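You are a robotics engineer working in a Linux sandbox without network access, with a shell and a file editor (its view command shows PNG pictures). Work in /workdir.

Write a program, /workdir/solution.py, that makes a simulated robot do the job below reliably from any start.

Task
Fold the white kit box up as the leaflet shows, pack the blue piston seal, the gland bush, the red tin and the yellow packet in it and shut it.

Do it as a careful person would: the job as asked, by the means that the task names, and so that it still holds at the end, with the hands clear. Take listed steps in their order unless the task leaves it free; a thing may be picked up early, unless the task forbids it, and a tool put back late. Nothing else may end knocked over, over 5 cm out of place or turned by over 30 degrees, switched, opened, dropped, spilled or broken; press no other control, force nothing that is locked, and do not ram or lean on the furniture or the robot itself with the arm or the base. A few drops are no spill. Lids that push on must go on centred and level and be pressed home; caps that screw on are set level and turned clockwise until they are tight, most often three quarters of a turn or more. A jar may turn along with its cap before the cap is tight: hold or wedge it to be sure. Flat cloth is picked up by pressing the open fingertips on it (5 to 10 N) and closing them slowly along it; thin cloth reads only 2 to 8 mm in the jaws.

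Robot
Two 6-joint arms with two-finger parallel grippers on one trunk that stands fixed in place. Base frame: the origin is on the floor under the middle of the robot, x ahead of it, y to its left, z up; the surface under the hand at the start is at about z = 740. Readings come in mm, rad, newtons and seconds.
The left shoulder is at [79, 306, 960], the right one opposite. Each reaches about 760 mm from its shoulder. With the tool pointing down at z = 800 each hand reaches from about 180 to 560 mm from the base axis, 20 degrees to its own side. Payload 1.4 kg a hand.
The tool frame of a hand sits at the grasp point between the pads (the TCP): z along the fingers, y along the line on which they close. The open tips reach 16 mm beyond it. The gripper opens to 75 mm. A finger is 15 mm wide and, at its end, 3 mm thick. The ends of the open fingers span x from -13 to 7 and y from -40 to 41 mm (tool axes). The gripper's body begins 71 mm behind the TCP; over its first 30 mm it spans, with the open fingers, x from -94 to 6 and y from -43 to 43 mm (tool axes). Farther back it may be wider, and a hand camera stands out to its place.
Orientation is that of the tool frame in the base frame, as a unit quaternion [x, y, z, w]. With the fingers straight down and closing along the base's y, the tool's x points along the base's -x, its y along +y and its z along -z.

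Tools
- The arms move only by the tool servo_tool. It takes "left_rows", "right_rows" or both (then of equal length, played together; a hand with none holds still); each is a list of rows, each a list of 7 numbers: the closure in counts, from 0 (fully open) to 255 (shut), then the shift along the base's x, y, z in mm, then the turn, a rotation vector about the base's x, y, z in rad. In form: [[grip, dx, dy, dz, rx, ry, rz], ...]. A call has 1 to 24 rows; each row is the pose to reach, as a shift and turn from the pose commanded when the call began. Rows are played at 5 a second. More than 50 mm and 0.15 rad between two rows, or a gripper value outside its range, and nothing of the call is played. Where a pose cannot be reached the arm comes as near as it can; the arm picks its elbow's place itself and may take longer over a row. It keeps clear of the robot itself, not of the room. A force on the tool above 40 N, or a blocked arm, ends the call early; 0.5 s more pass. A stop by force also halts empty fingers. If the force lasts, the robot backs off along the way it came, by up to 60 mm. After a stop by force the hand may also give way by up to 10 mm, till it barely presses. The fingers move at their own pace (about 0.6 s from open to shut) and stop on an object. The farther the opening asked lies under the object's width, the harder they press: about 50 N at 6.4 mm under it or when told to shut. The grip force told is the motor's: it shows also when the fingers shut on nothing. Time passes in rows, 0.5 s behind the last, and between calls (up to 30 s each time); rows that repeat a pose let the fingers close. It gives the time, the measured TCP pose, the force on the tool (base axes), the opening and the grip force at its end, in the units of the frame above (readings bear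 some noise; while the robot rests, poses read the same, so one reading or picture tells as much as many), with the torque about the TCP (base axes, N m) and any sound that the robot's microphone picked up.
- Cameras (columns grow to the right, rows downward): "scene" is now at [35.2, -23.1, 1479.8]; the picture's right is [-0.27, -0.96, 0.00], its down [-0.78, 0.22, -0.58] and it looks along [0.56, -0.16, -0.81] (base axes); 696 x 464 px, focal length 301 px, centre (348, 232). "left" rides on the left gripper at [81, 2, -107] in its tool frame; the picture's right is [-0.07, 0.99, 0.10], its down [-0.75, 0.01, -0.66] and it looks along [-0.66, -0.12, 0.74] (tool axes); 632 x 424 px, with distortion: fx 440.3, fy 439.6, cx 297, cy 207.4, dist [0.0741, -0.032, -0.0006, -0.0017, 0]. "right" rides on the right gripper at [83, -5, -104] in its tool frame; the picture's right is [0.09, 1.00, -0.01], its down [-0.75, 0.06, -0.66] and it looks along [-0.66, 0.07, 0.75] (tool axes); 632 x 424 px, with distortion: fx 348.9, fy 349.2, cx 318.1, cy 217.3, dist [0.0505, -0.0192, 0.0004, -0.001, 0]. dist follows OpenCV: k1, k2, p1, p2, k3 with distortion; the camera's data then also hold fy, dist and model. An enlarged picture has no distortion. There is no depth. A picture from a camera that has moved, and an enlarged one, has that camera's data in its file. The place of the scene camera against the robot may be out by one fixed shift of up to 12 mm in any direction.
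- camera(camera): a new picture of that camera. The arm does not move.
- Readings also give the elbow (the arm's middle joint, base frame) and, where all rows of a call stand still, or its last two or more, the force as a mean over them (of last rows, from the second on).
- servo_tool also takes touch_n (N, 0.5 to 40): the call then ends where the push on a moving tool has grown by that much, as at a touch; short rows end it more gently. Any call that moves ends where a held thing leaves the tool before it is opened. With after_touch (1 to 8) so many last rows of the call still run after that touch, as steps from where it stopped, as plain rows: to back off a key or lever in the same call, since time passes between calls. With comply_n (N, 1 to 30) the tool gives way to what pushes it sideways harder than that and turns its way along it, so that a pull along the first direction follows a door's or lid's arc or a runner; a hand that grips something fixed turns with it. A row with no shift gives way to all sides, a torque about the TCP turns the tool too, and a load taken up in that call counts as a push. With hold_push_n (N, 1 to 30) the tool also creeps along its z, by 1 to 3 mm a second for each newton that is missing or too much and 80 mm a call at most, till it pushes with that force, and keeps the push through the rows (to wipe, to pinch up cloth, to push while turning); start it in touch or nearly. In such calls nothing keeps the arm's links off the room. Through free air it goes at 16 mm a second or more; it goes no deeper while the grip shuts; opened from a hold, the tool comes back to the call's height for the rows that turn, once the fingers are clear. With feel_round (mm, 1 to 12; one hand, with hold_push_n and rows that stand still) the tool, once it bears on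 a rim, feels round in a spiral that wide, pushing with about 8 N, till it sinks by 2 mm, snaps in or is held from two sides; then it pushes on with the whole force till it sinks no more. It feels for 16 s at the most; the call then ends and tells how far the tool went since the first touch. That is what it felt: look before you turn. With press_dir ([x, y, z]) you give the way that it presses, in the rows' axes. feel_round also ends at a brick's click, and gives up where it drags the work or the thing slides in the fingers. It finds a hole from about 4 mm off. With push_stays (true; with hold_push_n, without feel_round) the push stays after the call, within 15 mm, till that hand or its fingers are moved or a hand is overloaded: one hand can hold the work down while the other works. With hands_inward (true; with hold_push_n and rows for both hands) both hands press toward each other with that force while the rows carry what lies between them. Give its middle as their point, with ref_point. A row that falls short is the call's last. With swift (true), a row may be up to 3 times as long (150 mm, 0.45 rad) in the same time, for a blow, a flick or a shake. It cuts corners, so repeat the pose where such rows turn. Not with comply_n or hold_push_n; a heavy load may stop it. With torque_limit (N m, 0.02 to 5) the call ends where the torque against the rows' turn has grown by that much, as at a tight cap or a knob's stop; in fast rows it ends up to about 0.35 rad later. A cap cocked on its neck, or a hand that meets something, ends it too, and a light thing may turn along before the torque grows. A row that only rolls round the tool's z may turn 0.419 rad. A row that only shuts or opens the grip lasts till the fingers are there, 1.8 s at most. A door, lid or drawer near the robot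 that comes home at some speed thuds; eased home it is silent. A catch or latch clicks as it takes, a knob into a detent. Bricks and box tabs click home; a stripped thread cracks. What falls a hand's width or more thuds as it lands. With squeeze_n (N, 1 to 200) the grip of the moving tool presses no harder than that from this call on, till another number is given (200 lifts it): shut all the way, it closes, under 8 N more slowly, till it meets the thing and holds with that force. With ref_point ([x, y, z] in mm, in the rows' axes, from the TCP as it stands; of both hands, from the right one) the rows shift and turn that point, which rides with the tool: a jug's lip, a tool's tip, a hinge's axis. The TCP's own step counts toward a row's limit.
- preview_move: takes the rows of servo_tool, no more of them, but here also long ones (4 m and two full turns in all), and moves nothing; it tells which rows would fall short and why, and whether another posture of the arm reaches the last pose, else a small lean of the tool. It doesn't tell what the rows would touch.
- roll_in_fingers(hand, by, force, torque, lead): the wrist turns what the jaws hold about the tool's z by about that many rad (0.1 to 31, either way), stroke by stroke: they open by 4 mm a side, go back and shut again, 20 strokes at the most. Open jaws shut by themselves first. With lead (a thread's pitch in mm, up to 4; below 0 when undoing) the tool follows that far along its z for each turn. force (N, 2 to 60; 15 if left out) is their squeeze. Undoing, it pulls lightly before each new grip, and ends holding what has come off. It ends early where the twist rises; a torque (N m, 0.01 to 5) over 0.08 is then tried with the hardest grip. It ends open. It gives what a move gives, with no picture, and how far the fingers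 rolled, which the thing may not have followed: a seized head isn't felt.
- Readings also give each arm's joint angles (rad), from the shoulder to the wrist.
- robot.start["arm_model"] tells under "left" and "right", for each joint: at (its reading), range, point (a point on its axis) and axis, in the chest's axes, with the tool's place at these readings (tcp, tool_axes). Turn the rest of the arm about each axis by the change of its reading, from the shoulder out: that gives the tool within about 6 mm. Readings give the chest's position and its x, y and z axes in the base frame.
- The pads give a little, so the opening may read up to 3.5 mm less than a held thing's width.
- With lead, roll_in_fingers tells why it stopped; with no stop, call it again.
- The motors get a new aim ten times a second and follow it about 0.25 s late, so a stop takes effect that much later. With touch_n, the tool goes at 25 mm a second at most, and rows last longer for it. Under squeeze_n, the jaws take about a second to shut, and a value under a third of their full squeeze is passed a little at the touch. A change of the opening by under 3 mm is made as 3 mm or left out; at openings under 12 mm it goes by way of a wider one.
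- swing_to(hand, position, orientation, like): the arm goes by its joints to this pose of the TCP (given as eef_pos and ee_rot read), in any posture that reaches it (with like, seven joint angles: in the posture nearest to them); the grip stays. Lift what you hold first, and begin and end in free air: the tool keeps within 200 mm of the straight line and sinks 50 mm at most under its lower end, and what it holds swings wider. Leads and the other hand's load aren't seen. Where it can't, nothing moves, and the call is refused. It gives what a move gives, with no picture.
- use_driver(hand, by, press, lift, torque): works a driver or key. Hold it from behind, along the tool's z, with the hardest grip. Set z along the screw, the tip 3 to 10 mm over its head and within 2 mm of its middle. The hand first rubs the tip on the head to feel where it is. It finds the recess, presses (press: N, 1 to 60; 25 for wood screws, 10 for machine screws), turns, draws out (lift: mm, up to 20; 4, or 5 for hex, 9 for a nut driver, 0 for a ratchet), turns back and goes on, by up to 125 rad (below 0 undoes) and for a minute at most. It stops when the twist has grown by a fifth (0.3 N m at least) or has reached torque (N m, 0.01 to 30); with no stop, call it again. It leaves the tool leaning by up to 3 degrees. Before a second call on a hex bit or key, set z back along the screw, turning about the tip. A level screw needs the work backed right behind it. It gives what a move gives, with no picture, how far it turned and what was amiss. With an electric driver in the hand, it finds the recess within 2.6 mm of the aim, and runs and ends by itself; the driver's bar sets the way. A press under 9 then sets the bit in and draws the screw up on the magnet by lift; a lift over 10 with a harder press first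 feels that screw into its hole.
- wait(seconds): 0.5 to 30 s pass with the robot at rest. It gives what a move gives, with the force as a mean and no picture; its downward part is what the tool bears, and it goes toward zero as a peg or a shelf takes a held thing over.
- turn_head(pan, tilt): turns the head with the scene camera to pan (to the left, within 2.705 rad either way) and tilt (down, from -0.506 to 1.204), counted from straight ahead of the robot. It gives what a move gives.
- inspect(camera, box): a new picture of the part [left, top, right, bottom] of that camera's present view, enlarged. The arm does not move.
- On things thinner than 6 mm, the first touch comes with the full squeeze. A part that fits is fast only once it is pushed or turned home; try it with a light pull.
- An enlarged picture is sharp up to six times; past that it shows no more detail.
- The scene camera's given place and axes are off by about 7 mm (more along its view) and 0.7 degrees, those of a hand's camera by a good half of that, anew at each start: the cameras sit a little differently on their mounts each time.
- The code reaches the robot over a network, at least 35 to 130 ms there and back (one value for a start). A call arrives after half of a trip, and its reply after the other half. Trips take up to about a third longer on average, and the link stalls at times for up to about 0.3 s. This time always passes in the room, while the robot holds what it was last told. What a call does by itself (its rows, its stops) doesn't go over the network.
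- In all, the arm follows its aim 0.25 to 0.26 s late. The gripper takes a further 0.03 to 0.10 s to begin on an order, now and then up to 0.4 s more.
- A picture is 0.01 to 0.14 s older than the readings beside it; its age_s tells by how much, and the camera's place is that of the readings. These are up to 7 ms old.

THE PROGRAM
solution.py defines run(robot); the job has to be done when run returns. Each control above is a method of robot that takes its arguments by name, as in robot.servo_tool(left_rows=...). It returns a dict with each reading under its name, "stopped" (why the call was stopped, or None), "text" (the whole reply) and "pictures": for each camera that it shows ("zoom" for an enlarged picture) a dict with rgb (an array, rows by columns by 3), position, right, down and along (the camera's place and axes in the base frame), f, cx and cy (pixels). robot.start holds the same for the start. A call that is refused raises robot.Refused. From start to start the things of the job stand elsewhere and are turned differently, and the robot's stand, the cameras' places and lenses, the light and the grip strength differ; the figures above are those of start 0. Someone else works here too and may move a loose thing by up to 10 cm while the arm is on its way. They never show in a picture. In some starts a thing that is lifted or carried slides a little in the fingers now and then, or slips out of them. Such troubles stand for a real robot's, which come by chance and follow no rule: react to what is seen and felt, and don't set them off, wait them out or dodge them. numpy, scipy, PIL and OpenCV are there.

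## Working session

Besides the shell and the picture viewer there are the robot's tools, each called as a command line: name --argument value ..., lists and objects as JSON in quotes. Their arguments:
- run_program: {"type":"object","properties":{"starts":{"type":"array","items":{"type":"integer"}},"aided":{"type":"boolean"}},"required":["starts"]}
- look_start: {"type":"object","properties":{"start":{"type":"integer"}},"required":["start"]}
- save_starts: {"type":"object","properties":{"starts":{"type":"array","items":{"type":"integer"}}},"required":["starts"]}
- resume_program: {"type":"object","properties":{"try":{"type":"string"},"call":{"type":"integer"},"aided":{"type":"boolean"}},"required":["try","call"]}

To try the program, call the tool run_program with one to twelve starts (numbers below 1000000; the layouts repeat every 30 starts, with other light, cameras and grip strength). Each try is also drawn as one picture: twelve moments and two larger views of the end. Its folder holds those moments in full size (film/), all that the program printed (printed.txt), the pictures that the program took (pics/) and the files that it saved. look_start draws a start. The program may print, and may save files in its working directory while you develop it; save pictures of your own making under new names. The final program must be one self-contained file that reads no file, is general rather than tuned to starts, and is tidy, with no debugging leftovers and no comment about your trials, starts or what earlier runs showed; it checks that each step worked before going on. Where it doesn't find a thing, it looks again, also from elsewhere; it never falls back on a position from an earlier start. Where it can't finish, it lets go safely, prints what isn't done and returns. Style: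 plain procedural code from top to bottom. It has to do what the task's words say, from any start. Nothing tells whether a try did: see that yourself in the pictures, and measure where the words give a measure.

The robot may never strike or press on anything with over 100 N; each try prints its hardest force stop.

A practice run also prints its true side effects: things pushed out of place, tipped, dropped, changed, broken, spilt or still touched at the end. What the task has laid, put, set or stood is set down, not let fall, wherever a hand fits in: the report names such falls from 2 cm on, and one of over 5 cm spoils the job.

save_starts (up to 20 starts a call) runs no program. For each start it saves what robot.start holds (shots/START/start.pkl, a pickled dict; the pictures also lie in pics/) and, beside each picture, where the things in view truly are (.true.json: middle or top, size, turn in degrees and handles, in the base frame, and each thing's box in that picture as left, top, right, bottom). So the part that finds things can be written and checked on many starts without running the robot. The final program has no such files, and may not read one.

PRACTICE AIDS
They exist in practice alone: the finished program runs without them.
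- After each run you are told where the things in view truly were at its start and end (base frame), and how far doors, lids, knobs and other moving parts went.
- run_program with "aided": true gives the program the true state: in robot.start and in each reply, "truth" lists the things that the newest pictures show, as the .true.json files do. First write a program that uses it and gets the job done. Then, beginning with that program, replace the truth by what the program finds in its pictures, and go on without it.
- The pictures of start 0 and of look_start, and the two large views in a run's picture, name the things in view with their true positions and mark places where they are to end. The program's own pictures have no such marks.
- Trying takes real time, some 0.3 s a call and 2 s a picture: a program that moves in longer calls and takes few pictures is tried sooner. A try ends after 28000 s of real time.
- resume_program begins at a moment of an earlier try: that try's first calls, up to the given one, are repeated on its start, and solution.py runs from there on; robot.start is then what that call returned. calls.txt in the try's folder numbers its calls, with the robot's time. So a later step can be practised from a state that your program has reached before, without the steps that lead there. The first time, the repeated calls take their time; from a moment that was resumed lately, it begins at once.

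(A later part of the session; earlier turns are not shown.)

run_program --starts '[16]' --aided true

```text
start 16: the program ran to its end; ended at 6 s after 13 calls; force stops 0; side effects: none; picture: runs/004_start16/film.png
truly, at the start (base frame, mm): white kit box middle [361.0, 7.0, 735.0], turned -92.0 degrees; blue piston seal middle [283.0, 229.0, 742.0], turned 62.0 degrees; white kit box inside top [363.0, 7.0, 737.0], turned -92.0 degrees; gland bush middle [517.0, 226.0, 742.0], turned -103.0 degrees; red tin middle [344.0, -291.0, 743.0], turned -123.0 degrees; yellow packet middle [295.0, -184.0, 743.0], turned -99.0 degrees; white kit box left front ear middle [266.0, 120.0, 735.0], turned to -0.0 degrees (shut 90.0, open 0.0); white kit box right side middle [357.0, -102.0, 735.0], turned to 0.0 degrees (shut 90.0, open 0.0); white kit box left side middle [365.0, 116.0, 735.0], turned to 0.0 degrees (shut 90.0, open 0.0); white kit box right front ear middle [257.0, -98.0, 735.0], turned to -0.0 degrees (shut 90.0, open 0.0); white kit box front wall middle [264.0, 11.0, 735.0], turned to -0.0 degrees (shut 90.0, open 0.0); white kit box wall top middle [238.0, 12.0, 735.0], turned to -0.0 degrees (shut 90.0, open 0.0); white kit box right back ear middle [453.0, -106.0, 735.0], turned to 0.0 degrees (shut 90.0, open 0.0); white kit box inner wall middle [213.0, 13.0, 735.0], turned to 0.0 degrees (shut 90.0, open 0.0); white kit box left back ear middle [461.0, 112.0, 735.0], turned to 0.0 degrees (shut 90.0, open 0.0); white kit box back wall middle [458.0, 3.0, 735.0], turned to -0.0 degrees (shut 90.0, open 0.0)
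truly, at the end (base frame, mm): white kit box middle [361.0, 7.0, 735.0], turned -92.0 degrees; blue piston seal middle [283.0, 229.0, 742.0], turned 62.0 degrees; white kit box inside top [363.0, 7.0, 737.0], turned -92.0 degrees; gland bush middle [517.0, 226.0, 742.0], turned -103.0 degrees; red tin middle [344.0, -291.0, 743.0], turned -123.0 degrees; yellow packet middle [295.0, -184.0, 743.0], turned -99.0 degrees; white kit box left front ear middle [266.0, 120.0, 735.0], turned to -0.0 degrees (shut 90.0, open 0.0); white kit box left side middle [365.0, 116.0, 735.0], turned to 0.0 degrees (shut 90.0, open 0.0); white kit box right side middle [357.0, -102.0, 735.0], turned to 0.0 degrees (shut 90.0, open 0.0); white kit box right front ear middle [257.0, -98.0, 735.0], turned to -0.0 degrees (shut 90.0, open 0.0); white kit box left back ear middle [461.0, 112.0, 735.0], turned to 0.0 degrees (shut 90.0, open 0.0); leaflet middle [696.0, 360.0, 866.0], turned -87.0 degrees; white kit box right back ear middle [453.0, -106.0, 735.0], turned to 0.0 degrees (shut 90.0, open 0.0)
truly, parts that move: white kit box left front ear turns from 90 (shut) to 0 (open) degrees: -0 at the start, -0 to -0 on the way, -0 at the end; white kit box right side turns from 90 (shut) to 0 (open) degrees: 0 at the start, 0 to 0 on the way, 0 at the end; white kit box left side turns from 90 (shut) to 0 (open) degrees: 0 at the start, 0 to 0 on the way, 0 at the end; white kit box right front ear turns from 90 (shut) to 0 (open) degrees: -0 at the start, -0 to -0 on the way, -0 at the end; white kit box front wall turns from 90 (shut) to 0 (open) degrees: -0 at the start, -0 to -0 on the way, -0 at the end; white kit box wall top turns from 90 (shut) to 0 (open) degrees: -0 at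 the start, -0 to -0 on the way, -0 at the end; white kit box right back ear turns from 90 (shut) to 0 (open) degrees: 0 at the start, 0 to 0 on the way, 0 at the end; white kit box inner wall turns from 90 (shut) to 0 (open) degrees: 0 at the start, 0 to 0 on the way, 0 at the end
20.9]
chest position: [-0.1, 0.0, 960.1]
chest axes: [[1.0, 0.0, 0.0], [0.0, 1.0, 0.0], [0.0, 0.0, 1.0]]
head pan, tilt: [0.0, 1.051] ['stopped', 'text', 't', 'left_eef_pos', 'left_ee_rot', 'left_wrist_force', 'left_moment', 'left_finger_gap', 'left_gripper_force', 'left_joint angles', 'left_elbow', 'right_eef_pos', 'right_ee_rot', 'right_wrist_force', 'right_moment', 'right_finger_gap', 'right_gripper_force', 'right_joint angles', 'right_elbow', 'chest position', 'chest axes', 'head pan, tilt', 'truth', 'pictures'] [] 3.1422977447509766
2.78 times; it has an f, cx and cy of its own 4.41901707649231
6.00 times; it has an f, cx and cy of its own 4.938872575759888
6.00 times; it has an f, cx and cy of its own 5.402817249298096
5.99 times; it has an f, cx and cy of its own 5.871330976486206
5.99 times; it has an f, cx and cy of its own 6.3261754512786865
6.00 times; it has an f, cx and cy of its own 6.818314075469971
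6.00 times; it has an f, cx and cy of its own 7.2372965812683105
t: 5.7
left_eef_pos: [300.8, 420.4, 942.1]
left_ee_rot: [-0.001, 1.0, 0.004, 0.001]
left_wrist_force: [0.2, 0.8, 1.3]
left_moment: [0.01, 0.01, -0.01]
left_finger_gap: 75.1
left_gripper_force: 0.0
left_joint angles: [-0.396, 0.148, 0.0, 1.817, 1.171, 1.578, -0.394]
left_elbow: [115.0, 323.1, 1220.9]
right_eef_pos: [303.3, -422.0, 978.8]
right_ee_rot: [0.003, 1.0, -0.004, 0.0]
right_wrist_force: [1.2, 0.4, 0.2]
right_moment: [-0.04, 0.02, -0.01]
right_finger_gap: 75.1
right_gripper_force: 0.1
right_joint angles: [-0.398, 0.148, 0.0, 1.67, 1.319, 1.58, -0.393]
right_elbow: [114.1, -323.0, 1220.9]
left joints allow a turn about the tool's z of: [1.745, -2.618]
chest position: [-0.1, 0.0, 960.1]
chest axes: [[1.0, 0.0, 0.0], [0.0, 1.0, 0.0], [0.0, 0.0, 1.0]]
head pan, tilt: [0.0, 1.051] ['stopped', 'text', 't', 'left_eef_pos', 'left_ee_rot', 'left_wrist_force', 'left_moment', 'left_finger_gap', 'left_gripper_force', 'left_joint angles', 'left_elbow', 'right_eef_pos', 'right_ee_rot', 'right_wrist_force', 'right_moment', 'right_finger_gap', 'right_gripper_force', 'right_joint angles', 'right_elbow', "left joints allow a turn about the tool's z of", 'chest position', 'chest axes', 'head pan, tilt', 'truth', 'pictures'] [] 7.961975574493408
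left hand would fall short: row 2 (row 2: joint 4 at its end (1 is at the shoulder); short by 309.0 mm and 0.0 rad; no clear posture reaches the last pose from here) ['stopped', 'text', 'left hand would fall short', 'truth', 'pictures'] 8.09424877166748
```

```bash
cd /workdir; head -3 runs/004_start16/printed.txt; ls runs/004_start16 runs/004_start16/pics; cat runs/004_start16/calls.txt | tr '\n' ';'; cat > /tmp/rect.py <<'E'
import json,pickle,numpy as np,cv2,glob
d='/workdir/runs/004_start16/'
T={t['name']:t for t in pickle.load(open(d+'truth.pkl','rb'))}
b=T['white kit box']; yaw=np.radians(-92.2); c=np.array([361.2,7.2,736.5])
ex=np.array([np.cos(yaw),np.sin(yaw),0]); ey=np.array([-np.sin(yaw),np.cos(yaw),0])
S=3
xs=np.arange(-150,150,1/S); ys=np.arange(-190,310,1/S)
X,Y=np.meshgrid(xs,ys,indexing='ij')
P=c+X[...,None]*ex+Y[...,None]*ey
out=np.zeros(X.shape+(3,),np.uint8)
for f in sorted(glob.glob(d+'pics/*zoom.png')):
    p={k:np.array(v) for k,v in json.load(open(f[:-3]+'json')).items()}
    im=cv2.imread(f)
    D=P-p['position']; z=D@p['along']
    u=(p['cx']+p['f']*(D@p['right'])/z).astype('f4'); v=(p['cy']+p['f']*(D@p['down'])/z).astype('f4')
    ok=(u>0)&(u<695)&(v>0)&(v<463)
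    out[ok]=cv2.remap(im,u,v,cv2.INTER_CUBIC)[ok]
cv2.imwrite('/tmp/rect.png',out)
E
python3 /tmp/rect.py
```

```text
/workdir/runs/004_start16 3.13.15 (main, Aug  5 2026, 12:25:43) [GCC 15.3.0]
t: 1.4
left_eef_pos: [304.3, 421.5, 978.6]
runs/004_start16:
calls.txt
film
film.png
pics
printed.txt
solution.py
truth.pkl

runs/004_start16/pics:
000_left.json
000_left.png
000_right.json
000_right.png
000_scene.json
000_scene.png
004_scene.json
004_scene.png
005_zoom.json
005_zoom.png
006_zoom.json
006_zoom.png
007_zoom.json
007_zoom.png
008_zoom.json
008_zoom.png
009_zoom.json
009_zoom.png
010_zoom.json
010_zoom.png
011_zoom.json
011_zoom.png
1 1.4 s swing_to;2 2.8 s swing_to;3 4.0 s turn_head;4 4.0 s camera;5 4.1 s inspect;6 4.2 s inspect;7 4.3 s inspect;8 4.4 s inspect;9 4.5 s inspect;10 4.6 s inspect;11 4.7 s inspect;12 5.7 s servo_tool;13 5.8 s preview_move;
```

View /tmp/rect.png

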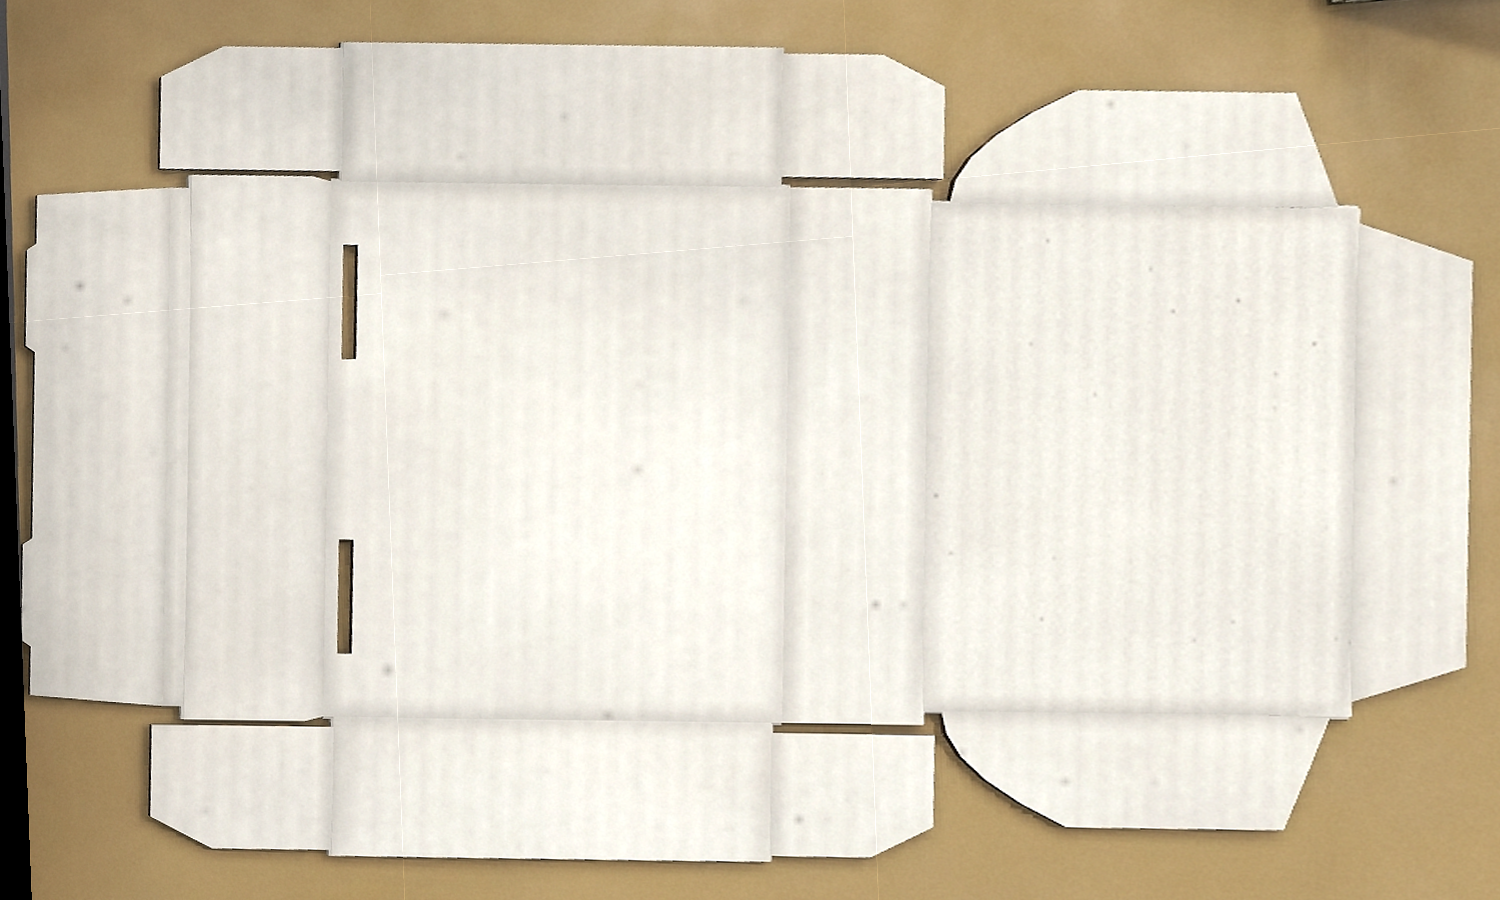

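```bash
cd /workdir; python3 -c "
import json,numpy as np,collections
A=collections.defaultdict(list)
for i in range(30):
    T={}
    for c in ['scene','left','right']:
        for t in json.load(open(f'shots/{i}/pics/000_{c}.true.json'))['things']: T[t['name']]=t
    b=T['white kit box']; y=np.radians(b['yaw']); R=np.array([[np.cos(y),-np.sin(y),0],[np.sin(y),np.cos(y),0],[0,0,1]]); c=np.array(b['centre'])
    for k,t in T.items():
        if 'pivot' in t: A[k].append(np.r_[(t['centre']-c)@R,(t['pivot']-c)@R,t['axis']@R,(t.get('handles',[c])[0]-c)@R,t['shut_open']])
        if 'top' in t: A[k].append(np.r_[(t['top']-c)@R])
np.set_printoptions(precision=1,suppress=True,linewidth=200)
for k in sorted(A): print(k[14:].ljust(16),len(A[k]),np.mean(A[k],0))
"
python3 -c "
from PIL import Image
ims=[Image.open(f'/workdir/shots/{i}/pics/000_scene.png').resize((464,309)) for i in range(6,30)]
W=Image.new('RGB',(464*4,309*6))
for j,im in enumerate(ims): W.paste(im,((j%4)*464,(j//4)*309))
W.save(f'/tmp/m.png')
"
```

```text
back wall        30 [ 0.1 96.7  0.   0.1 74.   0.   1.  -0.   0.   0.   0.   0.  90.   0. ]
front wall       29 [ -0.3 -96.8   0.   -0.1 -74.2   0.   -1.    0.    0.    0.    0.    0.   90.    0. ]
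inner wall       26 [  -0.1 -148.2    0.    -0.1 -125.9    0.    -1.     0.     0.    -0.3 -162.3    0.    90.     0. ]
inside           30 [-0.   1.7  1.4]
left back ear    18 [-108.8   96.2    0.  -109.6   71.     0.     1.    -0.     0.   -99.6  115.4    0.    90.     0. ]
left front ear   27 [-109.2  -99.1    0.  -109.9  -70.5    0.    -1.     0.     0.  -100.  -121.4    0.    90.     0. ]
left lid wing    7 [ -98.3  191.6    0.   -81.3  188.7    0.     0.     1.     0.  -110.3  201.9    0.    90.     0. ]
left side        27 [-109.2    0.3    0.   -86.6    0.2    0.     0.     1.     0.     0.     0.     0.    90.     0. ]
lid              8 [  0.4 188.3   0.    0.3 119.1   0.1   1.   -0.    0.    0.    0.    0.   90.    0. ]
lid flap         2 [  1.9 275.4   0.    2.2 257.7   0.    1.   -0.    0.    1.9 286.3   0.   90.    0. ]
right back ear   26 [109.2  95.8   0.  110.   70.4   0.    1.   -0.    0.  105.  115.    0.   90.    0. ]
right front ear  29 [ 108.8  -99.5    0.   109.6  -71.     0.    -1.     0.     0.   104.6 -121.8    0.    90.     0. ]
right lid wing   14 [ 99.6 191.    0.   82.6 188.2   0.   -0.   -1.    0.  111.6 200.9   0.   90.    0. ]
right side       28 [109.2  -0.2   0.   86.5  -0.2   0.   -0.   -1.    0.    0.    0.    0.   90.    0. ]
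wall top         29 [  -0.4 -122.7    0.    -0.4 -119.1    0.    -1.     0.     0.     0.     0.     0.    90.     0. ]
```

View /tmp/m.png

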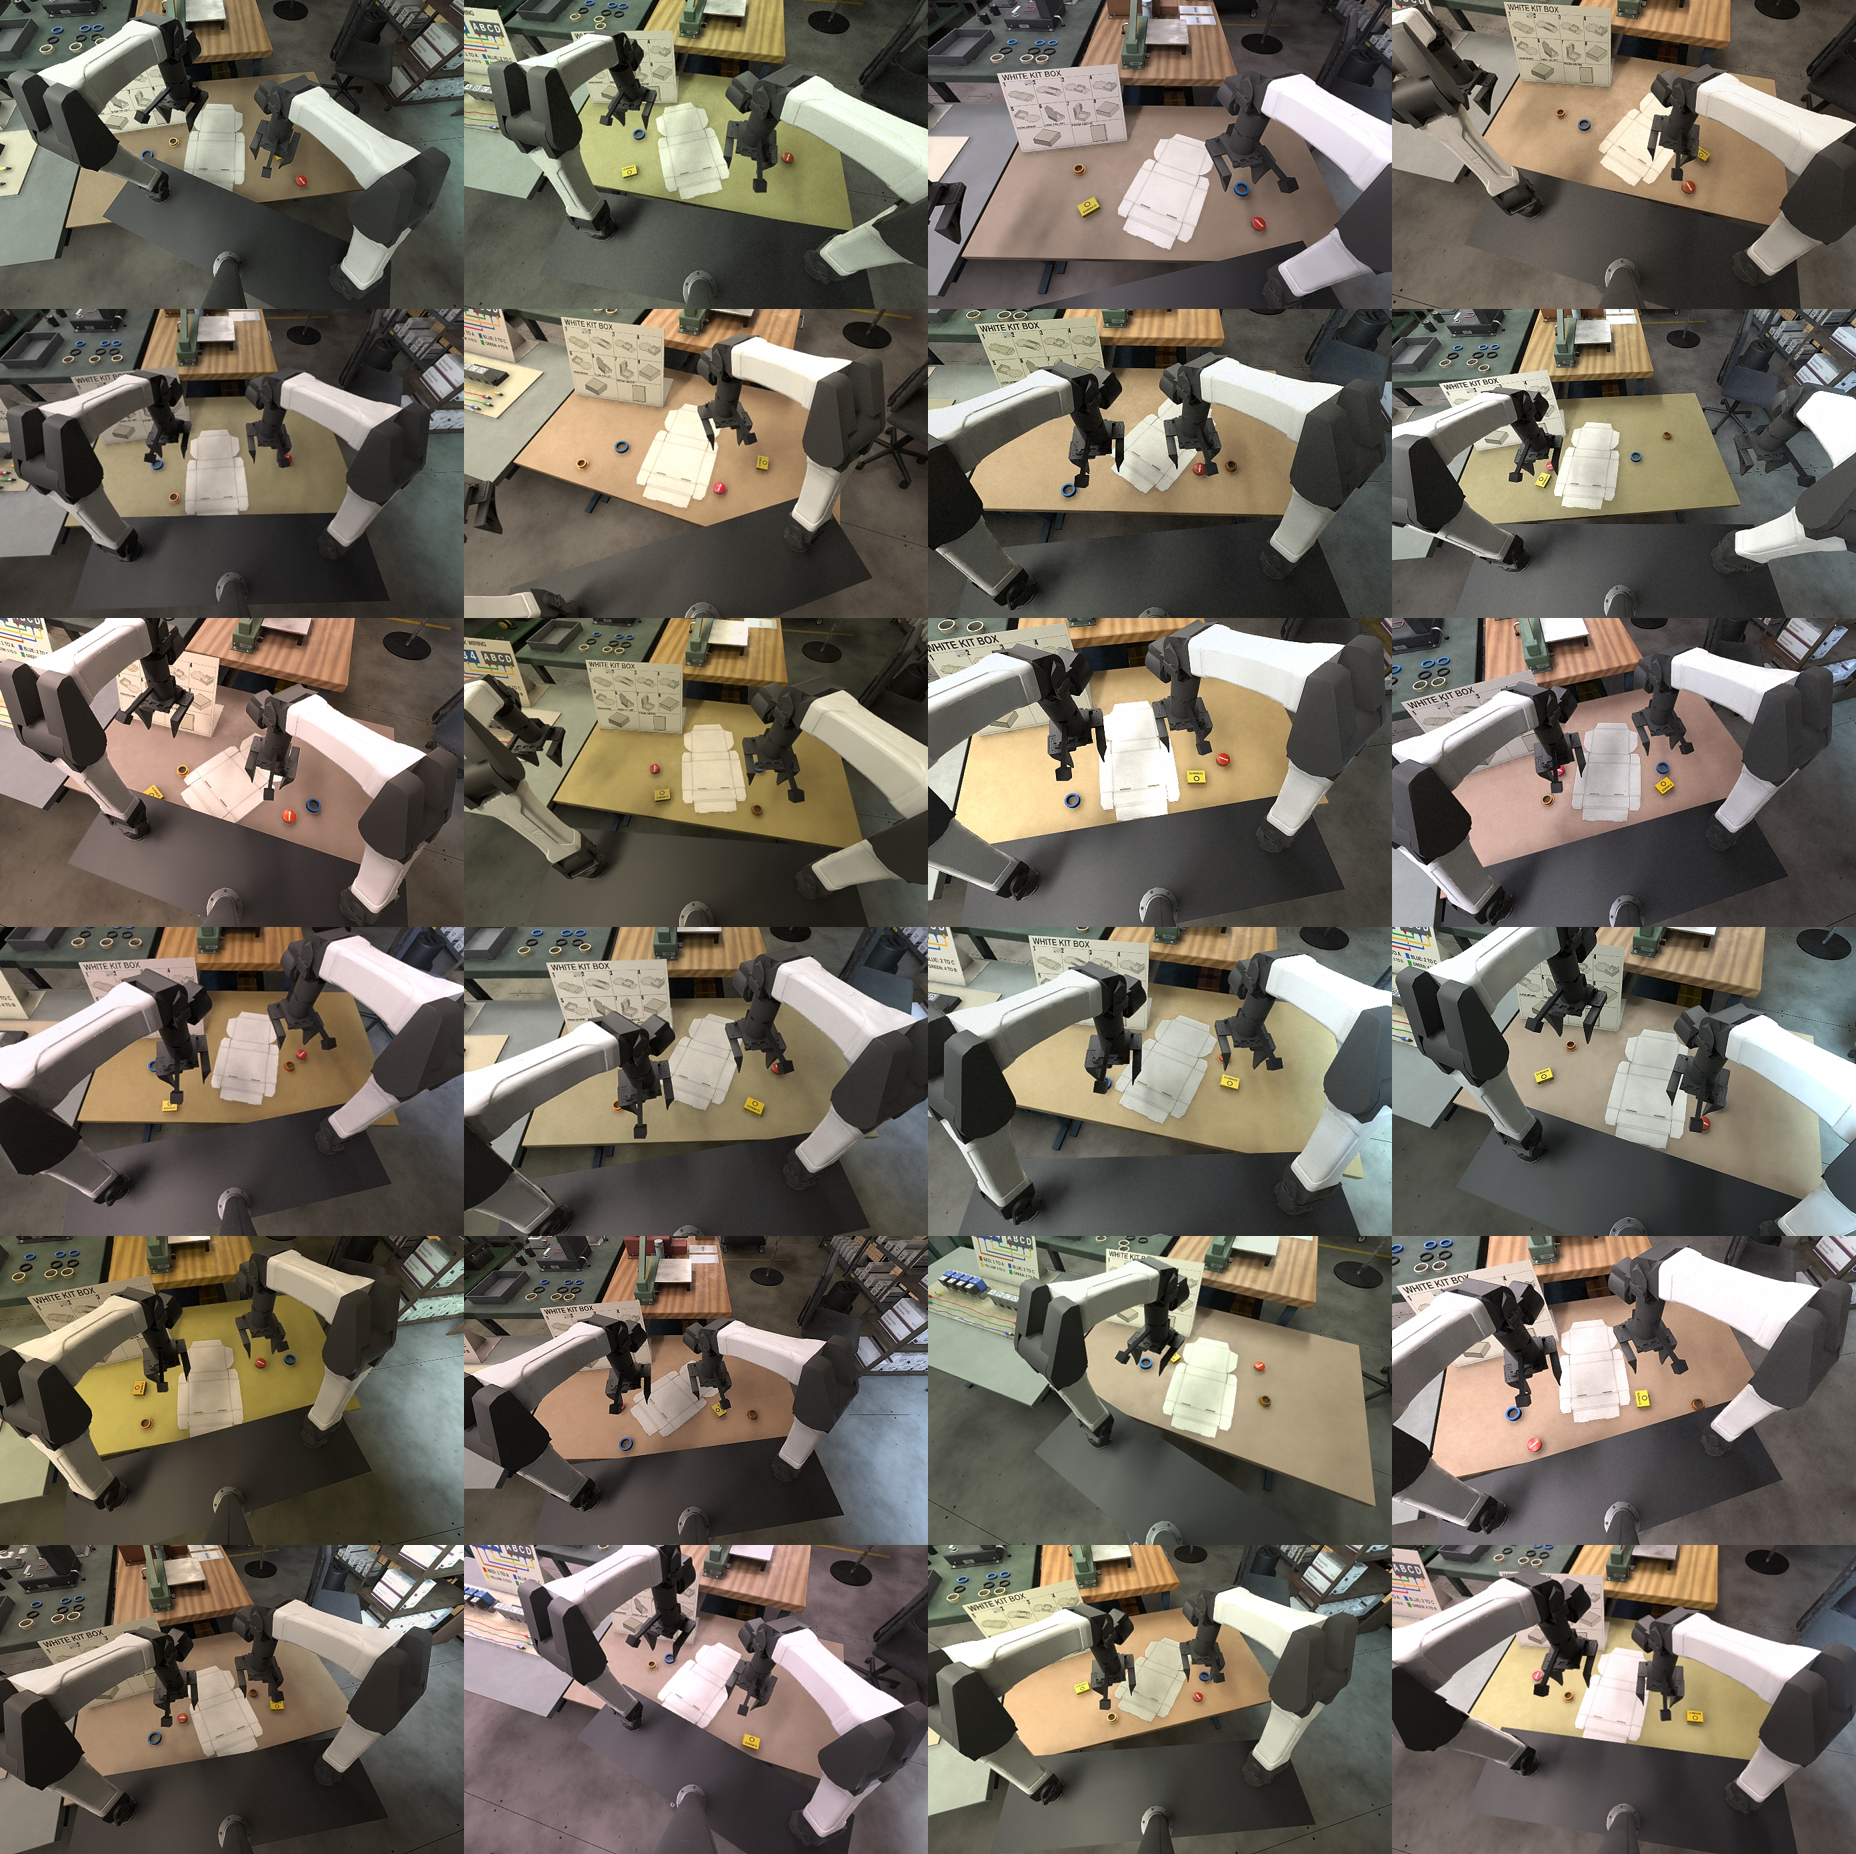

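```bash
mkdir -p /workdir/dev; cd /workdir; cat > dev/kin.py <<'E'
import numpy as np
from scipy.spatial.transform import Rotation as Rot
J6=[0,1,3,4,5,6]
def rv(v): return Rot.from_rotvec(v).as_matrix()
def lg(R): return Rot.from_matrix(R).as_rotvec()
def unit(v):
    v=np.asarray(v,float); return v/np.linalg.norm(v)
def rod(a,t):
    K=np.array([[0,-a[2],a[1]],[a[2],0,-a[0]],[-a[1],a[0],0]])
    return np.eye(3)+np.sin(t)*K+(1-np.cos(t))*K@K
def model(start,h):
    m=start['arm_model'][h]; c=np.array([0,0,960.])
    return dict(at=np.array(m['at'])[J6],rng=np.array(m['range'])[J6],pt=np.array(m['point'])[J6]+c,ax=np.array([unit(a) for a in np.array(m['axis'])[J6]]),tcp=np.array(m['tcp'])+c,R=Rot.from_matrix(np.array(m['tool_axes']).T).as_matrix())
def fk(m,q,full=False):
    R=np.eye(3); t=np.zeros(3); P=[];A=[];F=[]
    for i in range(6):
        P.append(R@m['pt'][i]+t); A.append(R@m['ax'][i])
        Q=rod(m['ax'][i],q[i]-m['at'][i]); t=t+R@(m['pt'][i]-Q@m['pt'][i]); R=R@Q; F.append((R,t))
    p=R@m['tcp']+t; Rt=R@m['R']
    if full: return p,Rt,np.array(P),np.array(A),F
    return p,Rt
def jac(m,q):
    p,R,P,A,_=fk(m,q,True)
    return np.vstack([np.cross(A,p-P).T,A.T]),p,R
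def ik(m,p,R,q,n=40):
    q=np.array(q,float); W=np.r_[1,1,1,200,200,200]
    for _ in range(n):
        J,p0,R0=jac(m,q); e=np.r_[p-p0,lg(R@R0.T)]*W
        if np.abs(e).max()<0.02: break
        J=J*W[:,None]; d=np.linalg.solve(J.T@J+25*np.eye(6),J.T@e)
        d*=min(1,0.4/np.abs(d).max()); q=np.clip(q+d,m['rng'][:,0],m['rng'][:,1])
    return q,np.abs(e).max()
def frame(z,x):
    z=unit(z); x=np.asarray(x,float); x=unit(x-z*(x@z)); return np.c_[x,np.cross(z,x),z]
def pose(r,h): return np.array(r[h+'_eef_pos'],float),Rot.from_quat(r[h+'_ee_rot']).as_matrix()
def joints(r,h): return np.array(r[h+'_joint angles'])[J6]
E
cat > /tmp/t.py <<'E'
import sys,pickle; sys.path.insert(0,'/workdir/dev')
from kin import *
np.set_printoptions(precision=2,suppress=True,linewidth=200)
s=pickle.load(open('/workdir/shots/16/start.pkl','rb'))
for h in ['left','right']:
    m=model(s,h)
    for i in [0,3,9,24]:
        s2=pickle.load(open(f'/workdir/shots/{i}/start.pkl','rb'))
        p,R=fk(m,joints(s2,h)); p2,R2=pose(s2,h); print(p-p2,np.degrees(lg(R@R2.T)))
    p,R,P,A,F=fk(m,np.array([0,0,np.pi/2,0,np.pi/2,0]),True); print(p,R,np.c_[P,A],sep='\n')
cam=np.array([30,0,1480.])
m=model(s,'right'); P=np.array([430,-30,1080.]); v=unit(P-cam)
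for name in ['+x','-x','+y','-y']:
  for a in range(0,360,30):
    z=rod(v,np.radians(a))@unit(np.cross(v,[1,0,0]))
    R={'+x':frame(z,v),'-x':frame(z,-v),'+y':frame(z,np.cross(v,z)),'-y':frame(z,-np.cross(v,z))}[name]
    q,e=ik(m,P,R,m['at'],100)
    if e<1: print(name,a,z,q)
E
python3 /tmp/t.py
```

```text
[-0.23 -0.05 -0.09] [-0.06 -0.04 -0.06]
[-0.25  0.28  0.25] [-0.03 -0.    0.05]
[-0.08 -0.42 -0.09] [ 0.01  0.03 -0.12]
[-0.22 -0.18 -0.13] [-0.05  0.07 -0.01]
[ 565.32  300.01 1240.07]
[[ 0.  0.  1.]
 [ 0.  1. -0.]
 [-1.  0.  0.]]
[[  60.    300.    919.1     0.      0.     -1.  ]
 [  79.96  299.98  960.      0.      1.      0.  ]
 [  80.02  299.98 1224.04    0.      1.      0.  ]
 [ 324.96  300.   1284.07    0.      1.      0.  ]
 [ 398.97  299.96 1323.59   -0.      0.      1.  ]
 [ 434.26  299.99 1284.11   -1.      0.     -0.  ]]
[-0.08 -0.09 -0.03] [-0.04  0.07  0.01]
[0.32 0.07 0.04] [-0.04 -0.03  0.01]
[0.4  0.2  0.34] [ 0.01 -0.15 -0.11]
[-0.64 -0.11 -0.41] [0.13 0.02 0.06]
[ 565.24 -299.98 1240.  ]
[[ 0.  0.  1.]
 [-0.  1. -0.]
 [-1. -0.  0.]]
[[  60.   -300.    919.1     0.      0.      1.  ]
 [  79.98 -299.95  960.      0.      1.      0.  ]
 [  80.03 -299.98 1223.98    0.      1.     -0.  ]
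 [ 324.98 -299.9  1283.96    0.      1.     -0.  ]
 [ 398.88 -300.02 1323.52    0.     -0.     -1.  ]
 [ 434.28 -299.98 1284.05    1.     -0.      0.  ]]
+x 180 [-0.    1.   -0.07] [ 0.3   0.09  2.05 -0.32  0.31 -1.02]
+x 210 [0.35 0.89 0.29] [ 0.42  0.18  2.46 -1.46  0.84 -0.47]
-y 180 [-0.    1.   -0.07] [ 0.26  0.31  1.77 -0.23  0.27  0.51]
-y 210 [0.35 0.89 0.29] [ 0.29  0.35  2.26 -1.48  0.72  1.18]
```

```bash
cd /workdir; cat > solution.py <<'E'
import sys,pickle; sys.path.insert(0,'/workdir/dev')
from kin import *
def run(robot):
    s=robot.start; log=[]
    def swing(h,p,R):
        return robot.swing_to(hand=h,position=list(map(float,p)),orientation=list(Rot.from_matrix(R).as_quat()))
    D=frame([0,0,-1],[-1,0,0])
    swing('left',[300,420,980],D); swing('right',[300,-420,980],D)
    robot.turn_head(pan=0,tilt=1.05)
    p=robot.camera(camera='scene')['pictures']['scene']
    def px(P):
        d=np.array(P)-p['position']; z=d@p['along']
        return np.array([p['cx']+p['f']*(d@p['right'])/z,p['cy']+p['f']*(d@p['down'])/z])
    def zoom(P,w):
        u,v=px(P); return robot.inspect(camera='scene',box=[u-w,v-w*2/3,u+w,v+w*2/3])['pictures']['zoom']
    log.append(('blank',s,zoom([440,0,735],170)))
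    P=np.array([430,-30,1080.]); v=unit(P-p['position'])
    z=rod(v,np.radians(200))@unit(np.cross(v,[1,0,0]))
    for R in [frame(z,v),frame(z,-np.cross(v,z))]:
        r=swing('right',P,R)
        for g in [0,255]:
            r=robot.servo_tool(right_rows=[[g,0,0,0,0,0,0]]*2)
            log.append(('shape',r,zoom(P+R@[-20,0,-45],75)))
            log.append(('hand',r,robot.camera(camera='right')['pictures']['right']))
        robot.servo_tool(right_rows=[[0,0,0,0,0,0,0]]*2)
    swing('right',[300,-420,980],D)
    rng=np.random.default_rng(0)
    for h,sg in [('right',-1),('left',1)]:
        m=model(s,h); n=0
        while n<24:
            P=np.array([rng.uniform(230,480),sg*rng.uniform(-30,170),rng.uniform(790,880)])
            az=np.arctan2(P[1]-sg*300,P[0]-60)
            R=rv([0,0,az+rng.uniform(-.5,.5)])@rv([0,-rng.uniform(-.3,.7),0])@rv([0,0,rng.uniform(-.9,.9)])@D
            c=P+R@[81,0,-105]; d=R@[-.45,0,.89]; hit=c+d*(735-c[2])/d[2]
            if abs(hit[1])>110 or not 220<hit[0]<600: continue
            q,e=ik(m,P,R,m['at'],100)
            if e>1: continue
            try: swing(h,P+[0,0,0],R)
            except robot.Refused as e: print(e); continue
            r=robot.wait(seconds=0.5); n+=1
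            log.append(('cal',h,r,robot.camera(camera=h)['pictures'][h],zoom(P,58),P,R))
        swing(h,[300,sg*420,980],D)
    pickle.dump(log,open('log.pkl','wb'))
E
```

```text
(no output)
```

run_program --starts '[16]' --aided true

```text
start 16: the program ran to its end; ended at 139 s after 216 calls; force stops 0; side effects: none; picture: runs/005_start16/film.png
truly, at the start (base frame, mm): white kit box middle [361.0, 7.0, 735.0], turned -92.0 degrees; blue piston seal middle [283.0, 229.0, 742.0], turned 62.0 degrees; white kit box inside top [363.0, 7.0, 737.0], turned -92.0 degrees; gland bush middle [517.0, 226.0, 742.0], turned -103.0 degrees; red tin middle [344.0, -291.0, 743.0], turned -123.0 degrees; yellow packet middle [295.0, -184.0, 743.0], turned -99.0 degrees; white kit box left front ear middle [266.0, 120.0, 735.0], turned to -0.0 degrees (shut 90.0, open 0.0); white kit box right side middle [357.0, -102.0, 735.0], turned to 0.0 degrees (shut 90.0, open 0.0); white kit box left side middle [365.0, 116.0, 735.0], turned to 0.0 degrees (shut 90.0, open 0.0); white kit box right front ear middle [257.0, -98.0, 735.0], turned to -0.0 degrees (shut 90.0, open 0.0); white kit box front wall middle [264.0, 11.0, 735.0], turned to -0.0 degrees (shut 90.0, open 0.0); white kit box wall top middle [238.0, 12.0, 735.0], turned to -0.0 degrees (shut 90.0, open 0.0); white kit box right back ear middle [453.0, -106.0, 735.0], turned to 0.0 degrees (shut 90.0, open 0.0); white kit box inner wall middle [213.0, 13.0, 735.0], turned to 0.0 degrees (shut 90.0, open 0.0); white kit box left back ear middle [461.0, 112.0, 735.0], turned to 0.0 degrees (shut 90.0, open 0.0); white kit box back wall middle [458.0, 3.0, 735.0], turned to -0.0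 degrees (shut 90.0, open 0.0)
truly, at the end (base frame, mm): white kit box middle [361.0, 7.0, 735.0], turned -92.0 degrees; blue piston seal middle [283.0, 229.0, 742.0], turned 62.0 degrees; white kit box inside top [363.0, 7.0, 737.0], turned -92.0 degrees; gland bush middle [517.0, 226.0, 742.0], turned -103.0 degrees; red tin middle [344.0, -291.0, 743.0], turned -123.0 degrees; yellow packet middle [295.0, -184.0, 743.0], turned -99.0 degrees; white kit box left front ear middle [266.0, 120.0, 735.0], turned to -0.0 degrees (shut 90.0, open 0.0); white kit box left side middle [365.0, 116.0, 735.0], turned to 0.0 degrees (shut 90.0, open 0.0); white kit box right side middle [357.0, -102.0, 735.0], turned to 0.0 degrees (shut 90.0, open 0.0); white kit box right front ear middle [257.0, -98.0, 735.0], turned to -0.0 degrees (shut 90.0, open 0.0); white kit box right back ear middle [453.0, -106.0, 735.0], turned to 0.0 degrees (shut 90.0, open 0.0); leaflet middle [696.0, 360.0, 866.0], turned -87.0 degrees; white kit box left back ear middle [461.0, 112.0, 735.0], turned to 0.0 degrees (shut 90.0, open 0.0)
truly, parts that move: white kit box left front ear turns from 90 (shut) to 0 (open) degrees: -0 at the start, -0 to -0 on the way, -0 at the end; white kit box right side turns from 90 (shut) to 0 (open) degrees: 0 at the start, 0 to 0 on the way, 0 at the end; white kit box left side turns from 90 (shut) to 0 (open) degrees: 0 at the start, 0 to 0 on the way, 0 at the end; white kit box right front ear turns from 90 (shut) to 0 (open) degrees: -0 at the start, -0 to -0 on the way, -0 at the end; white kit box front wall turns from 90 (shut) to 0 (open) degrees: -0 at the start, -0 to -0 on the way, -0 at the end; white kit box wall top turns from 90 (shut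) to 0 (open) degrees: -0 at the start, -0 to -0 on the way, -0 at the end; white kit box right back ear turns from 90 (shut) to 0 (open) degrees: 0 at the start, 0 to 0 on the way, 0 at the end; white kit box inner wall turns from 90 (shut) to 0 (open) degrees: 0 at the start, 0 to 0 on the way, 0 at the end
```

```bash
cd /workdir; cat > dev/mont.py <<'E'
import numpy as np,cv2
def mont(ims,n,f='/tmp/a.png',s=1.0,labels=None):
    ims=[cv2.resize(i,None,fx=s,fy=s,interpolation=cv2.INTER_AREA) for i in ims]
    h=max(i.shape[0] for i in ims); w=max(i.shape[1] for i in ims)
    W=np.zeros((h*((len(ims)+n-1)//n),w*n,3),np.uint8)
    for j,i in enumerate(ims):
        i=np.ascontiguousarray(i)
        if labels: cv2.putText(i,str(labels[j]),(4,16),0,0.5,(0,0,0),3); cv2.putText(i,str(labels[j]),(4,16),0,0.5,(0,255,0),1)
        W[(j//n)*h:(j//n)*h+i.shape[0],(j%n)*w:(j%n)*w+i.shape[1]]=i
    cv2.imwrite(f,W[...,::-1])
E
cd dev; python3 -c "
import pickle; from mont import *
L=pickle.load(open('../runs/005_start16/log.pkl','rb'))
g=lambda i:(255*(i/255.)**0.55).astype('u1')
mont([g(l[2]['rgb']) for l in L if l[0]=='shape']+[g(l[2]['rgb']) for l in L if l[0]=='hand'][:2],2)
"
```

```text
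(no output)
```

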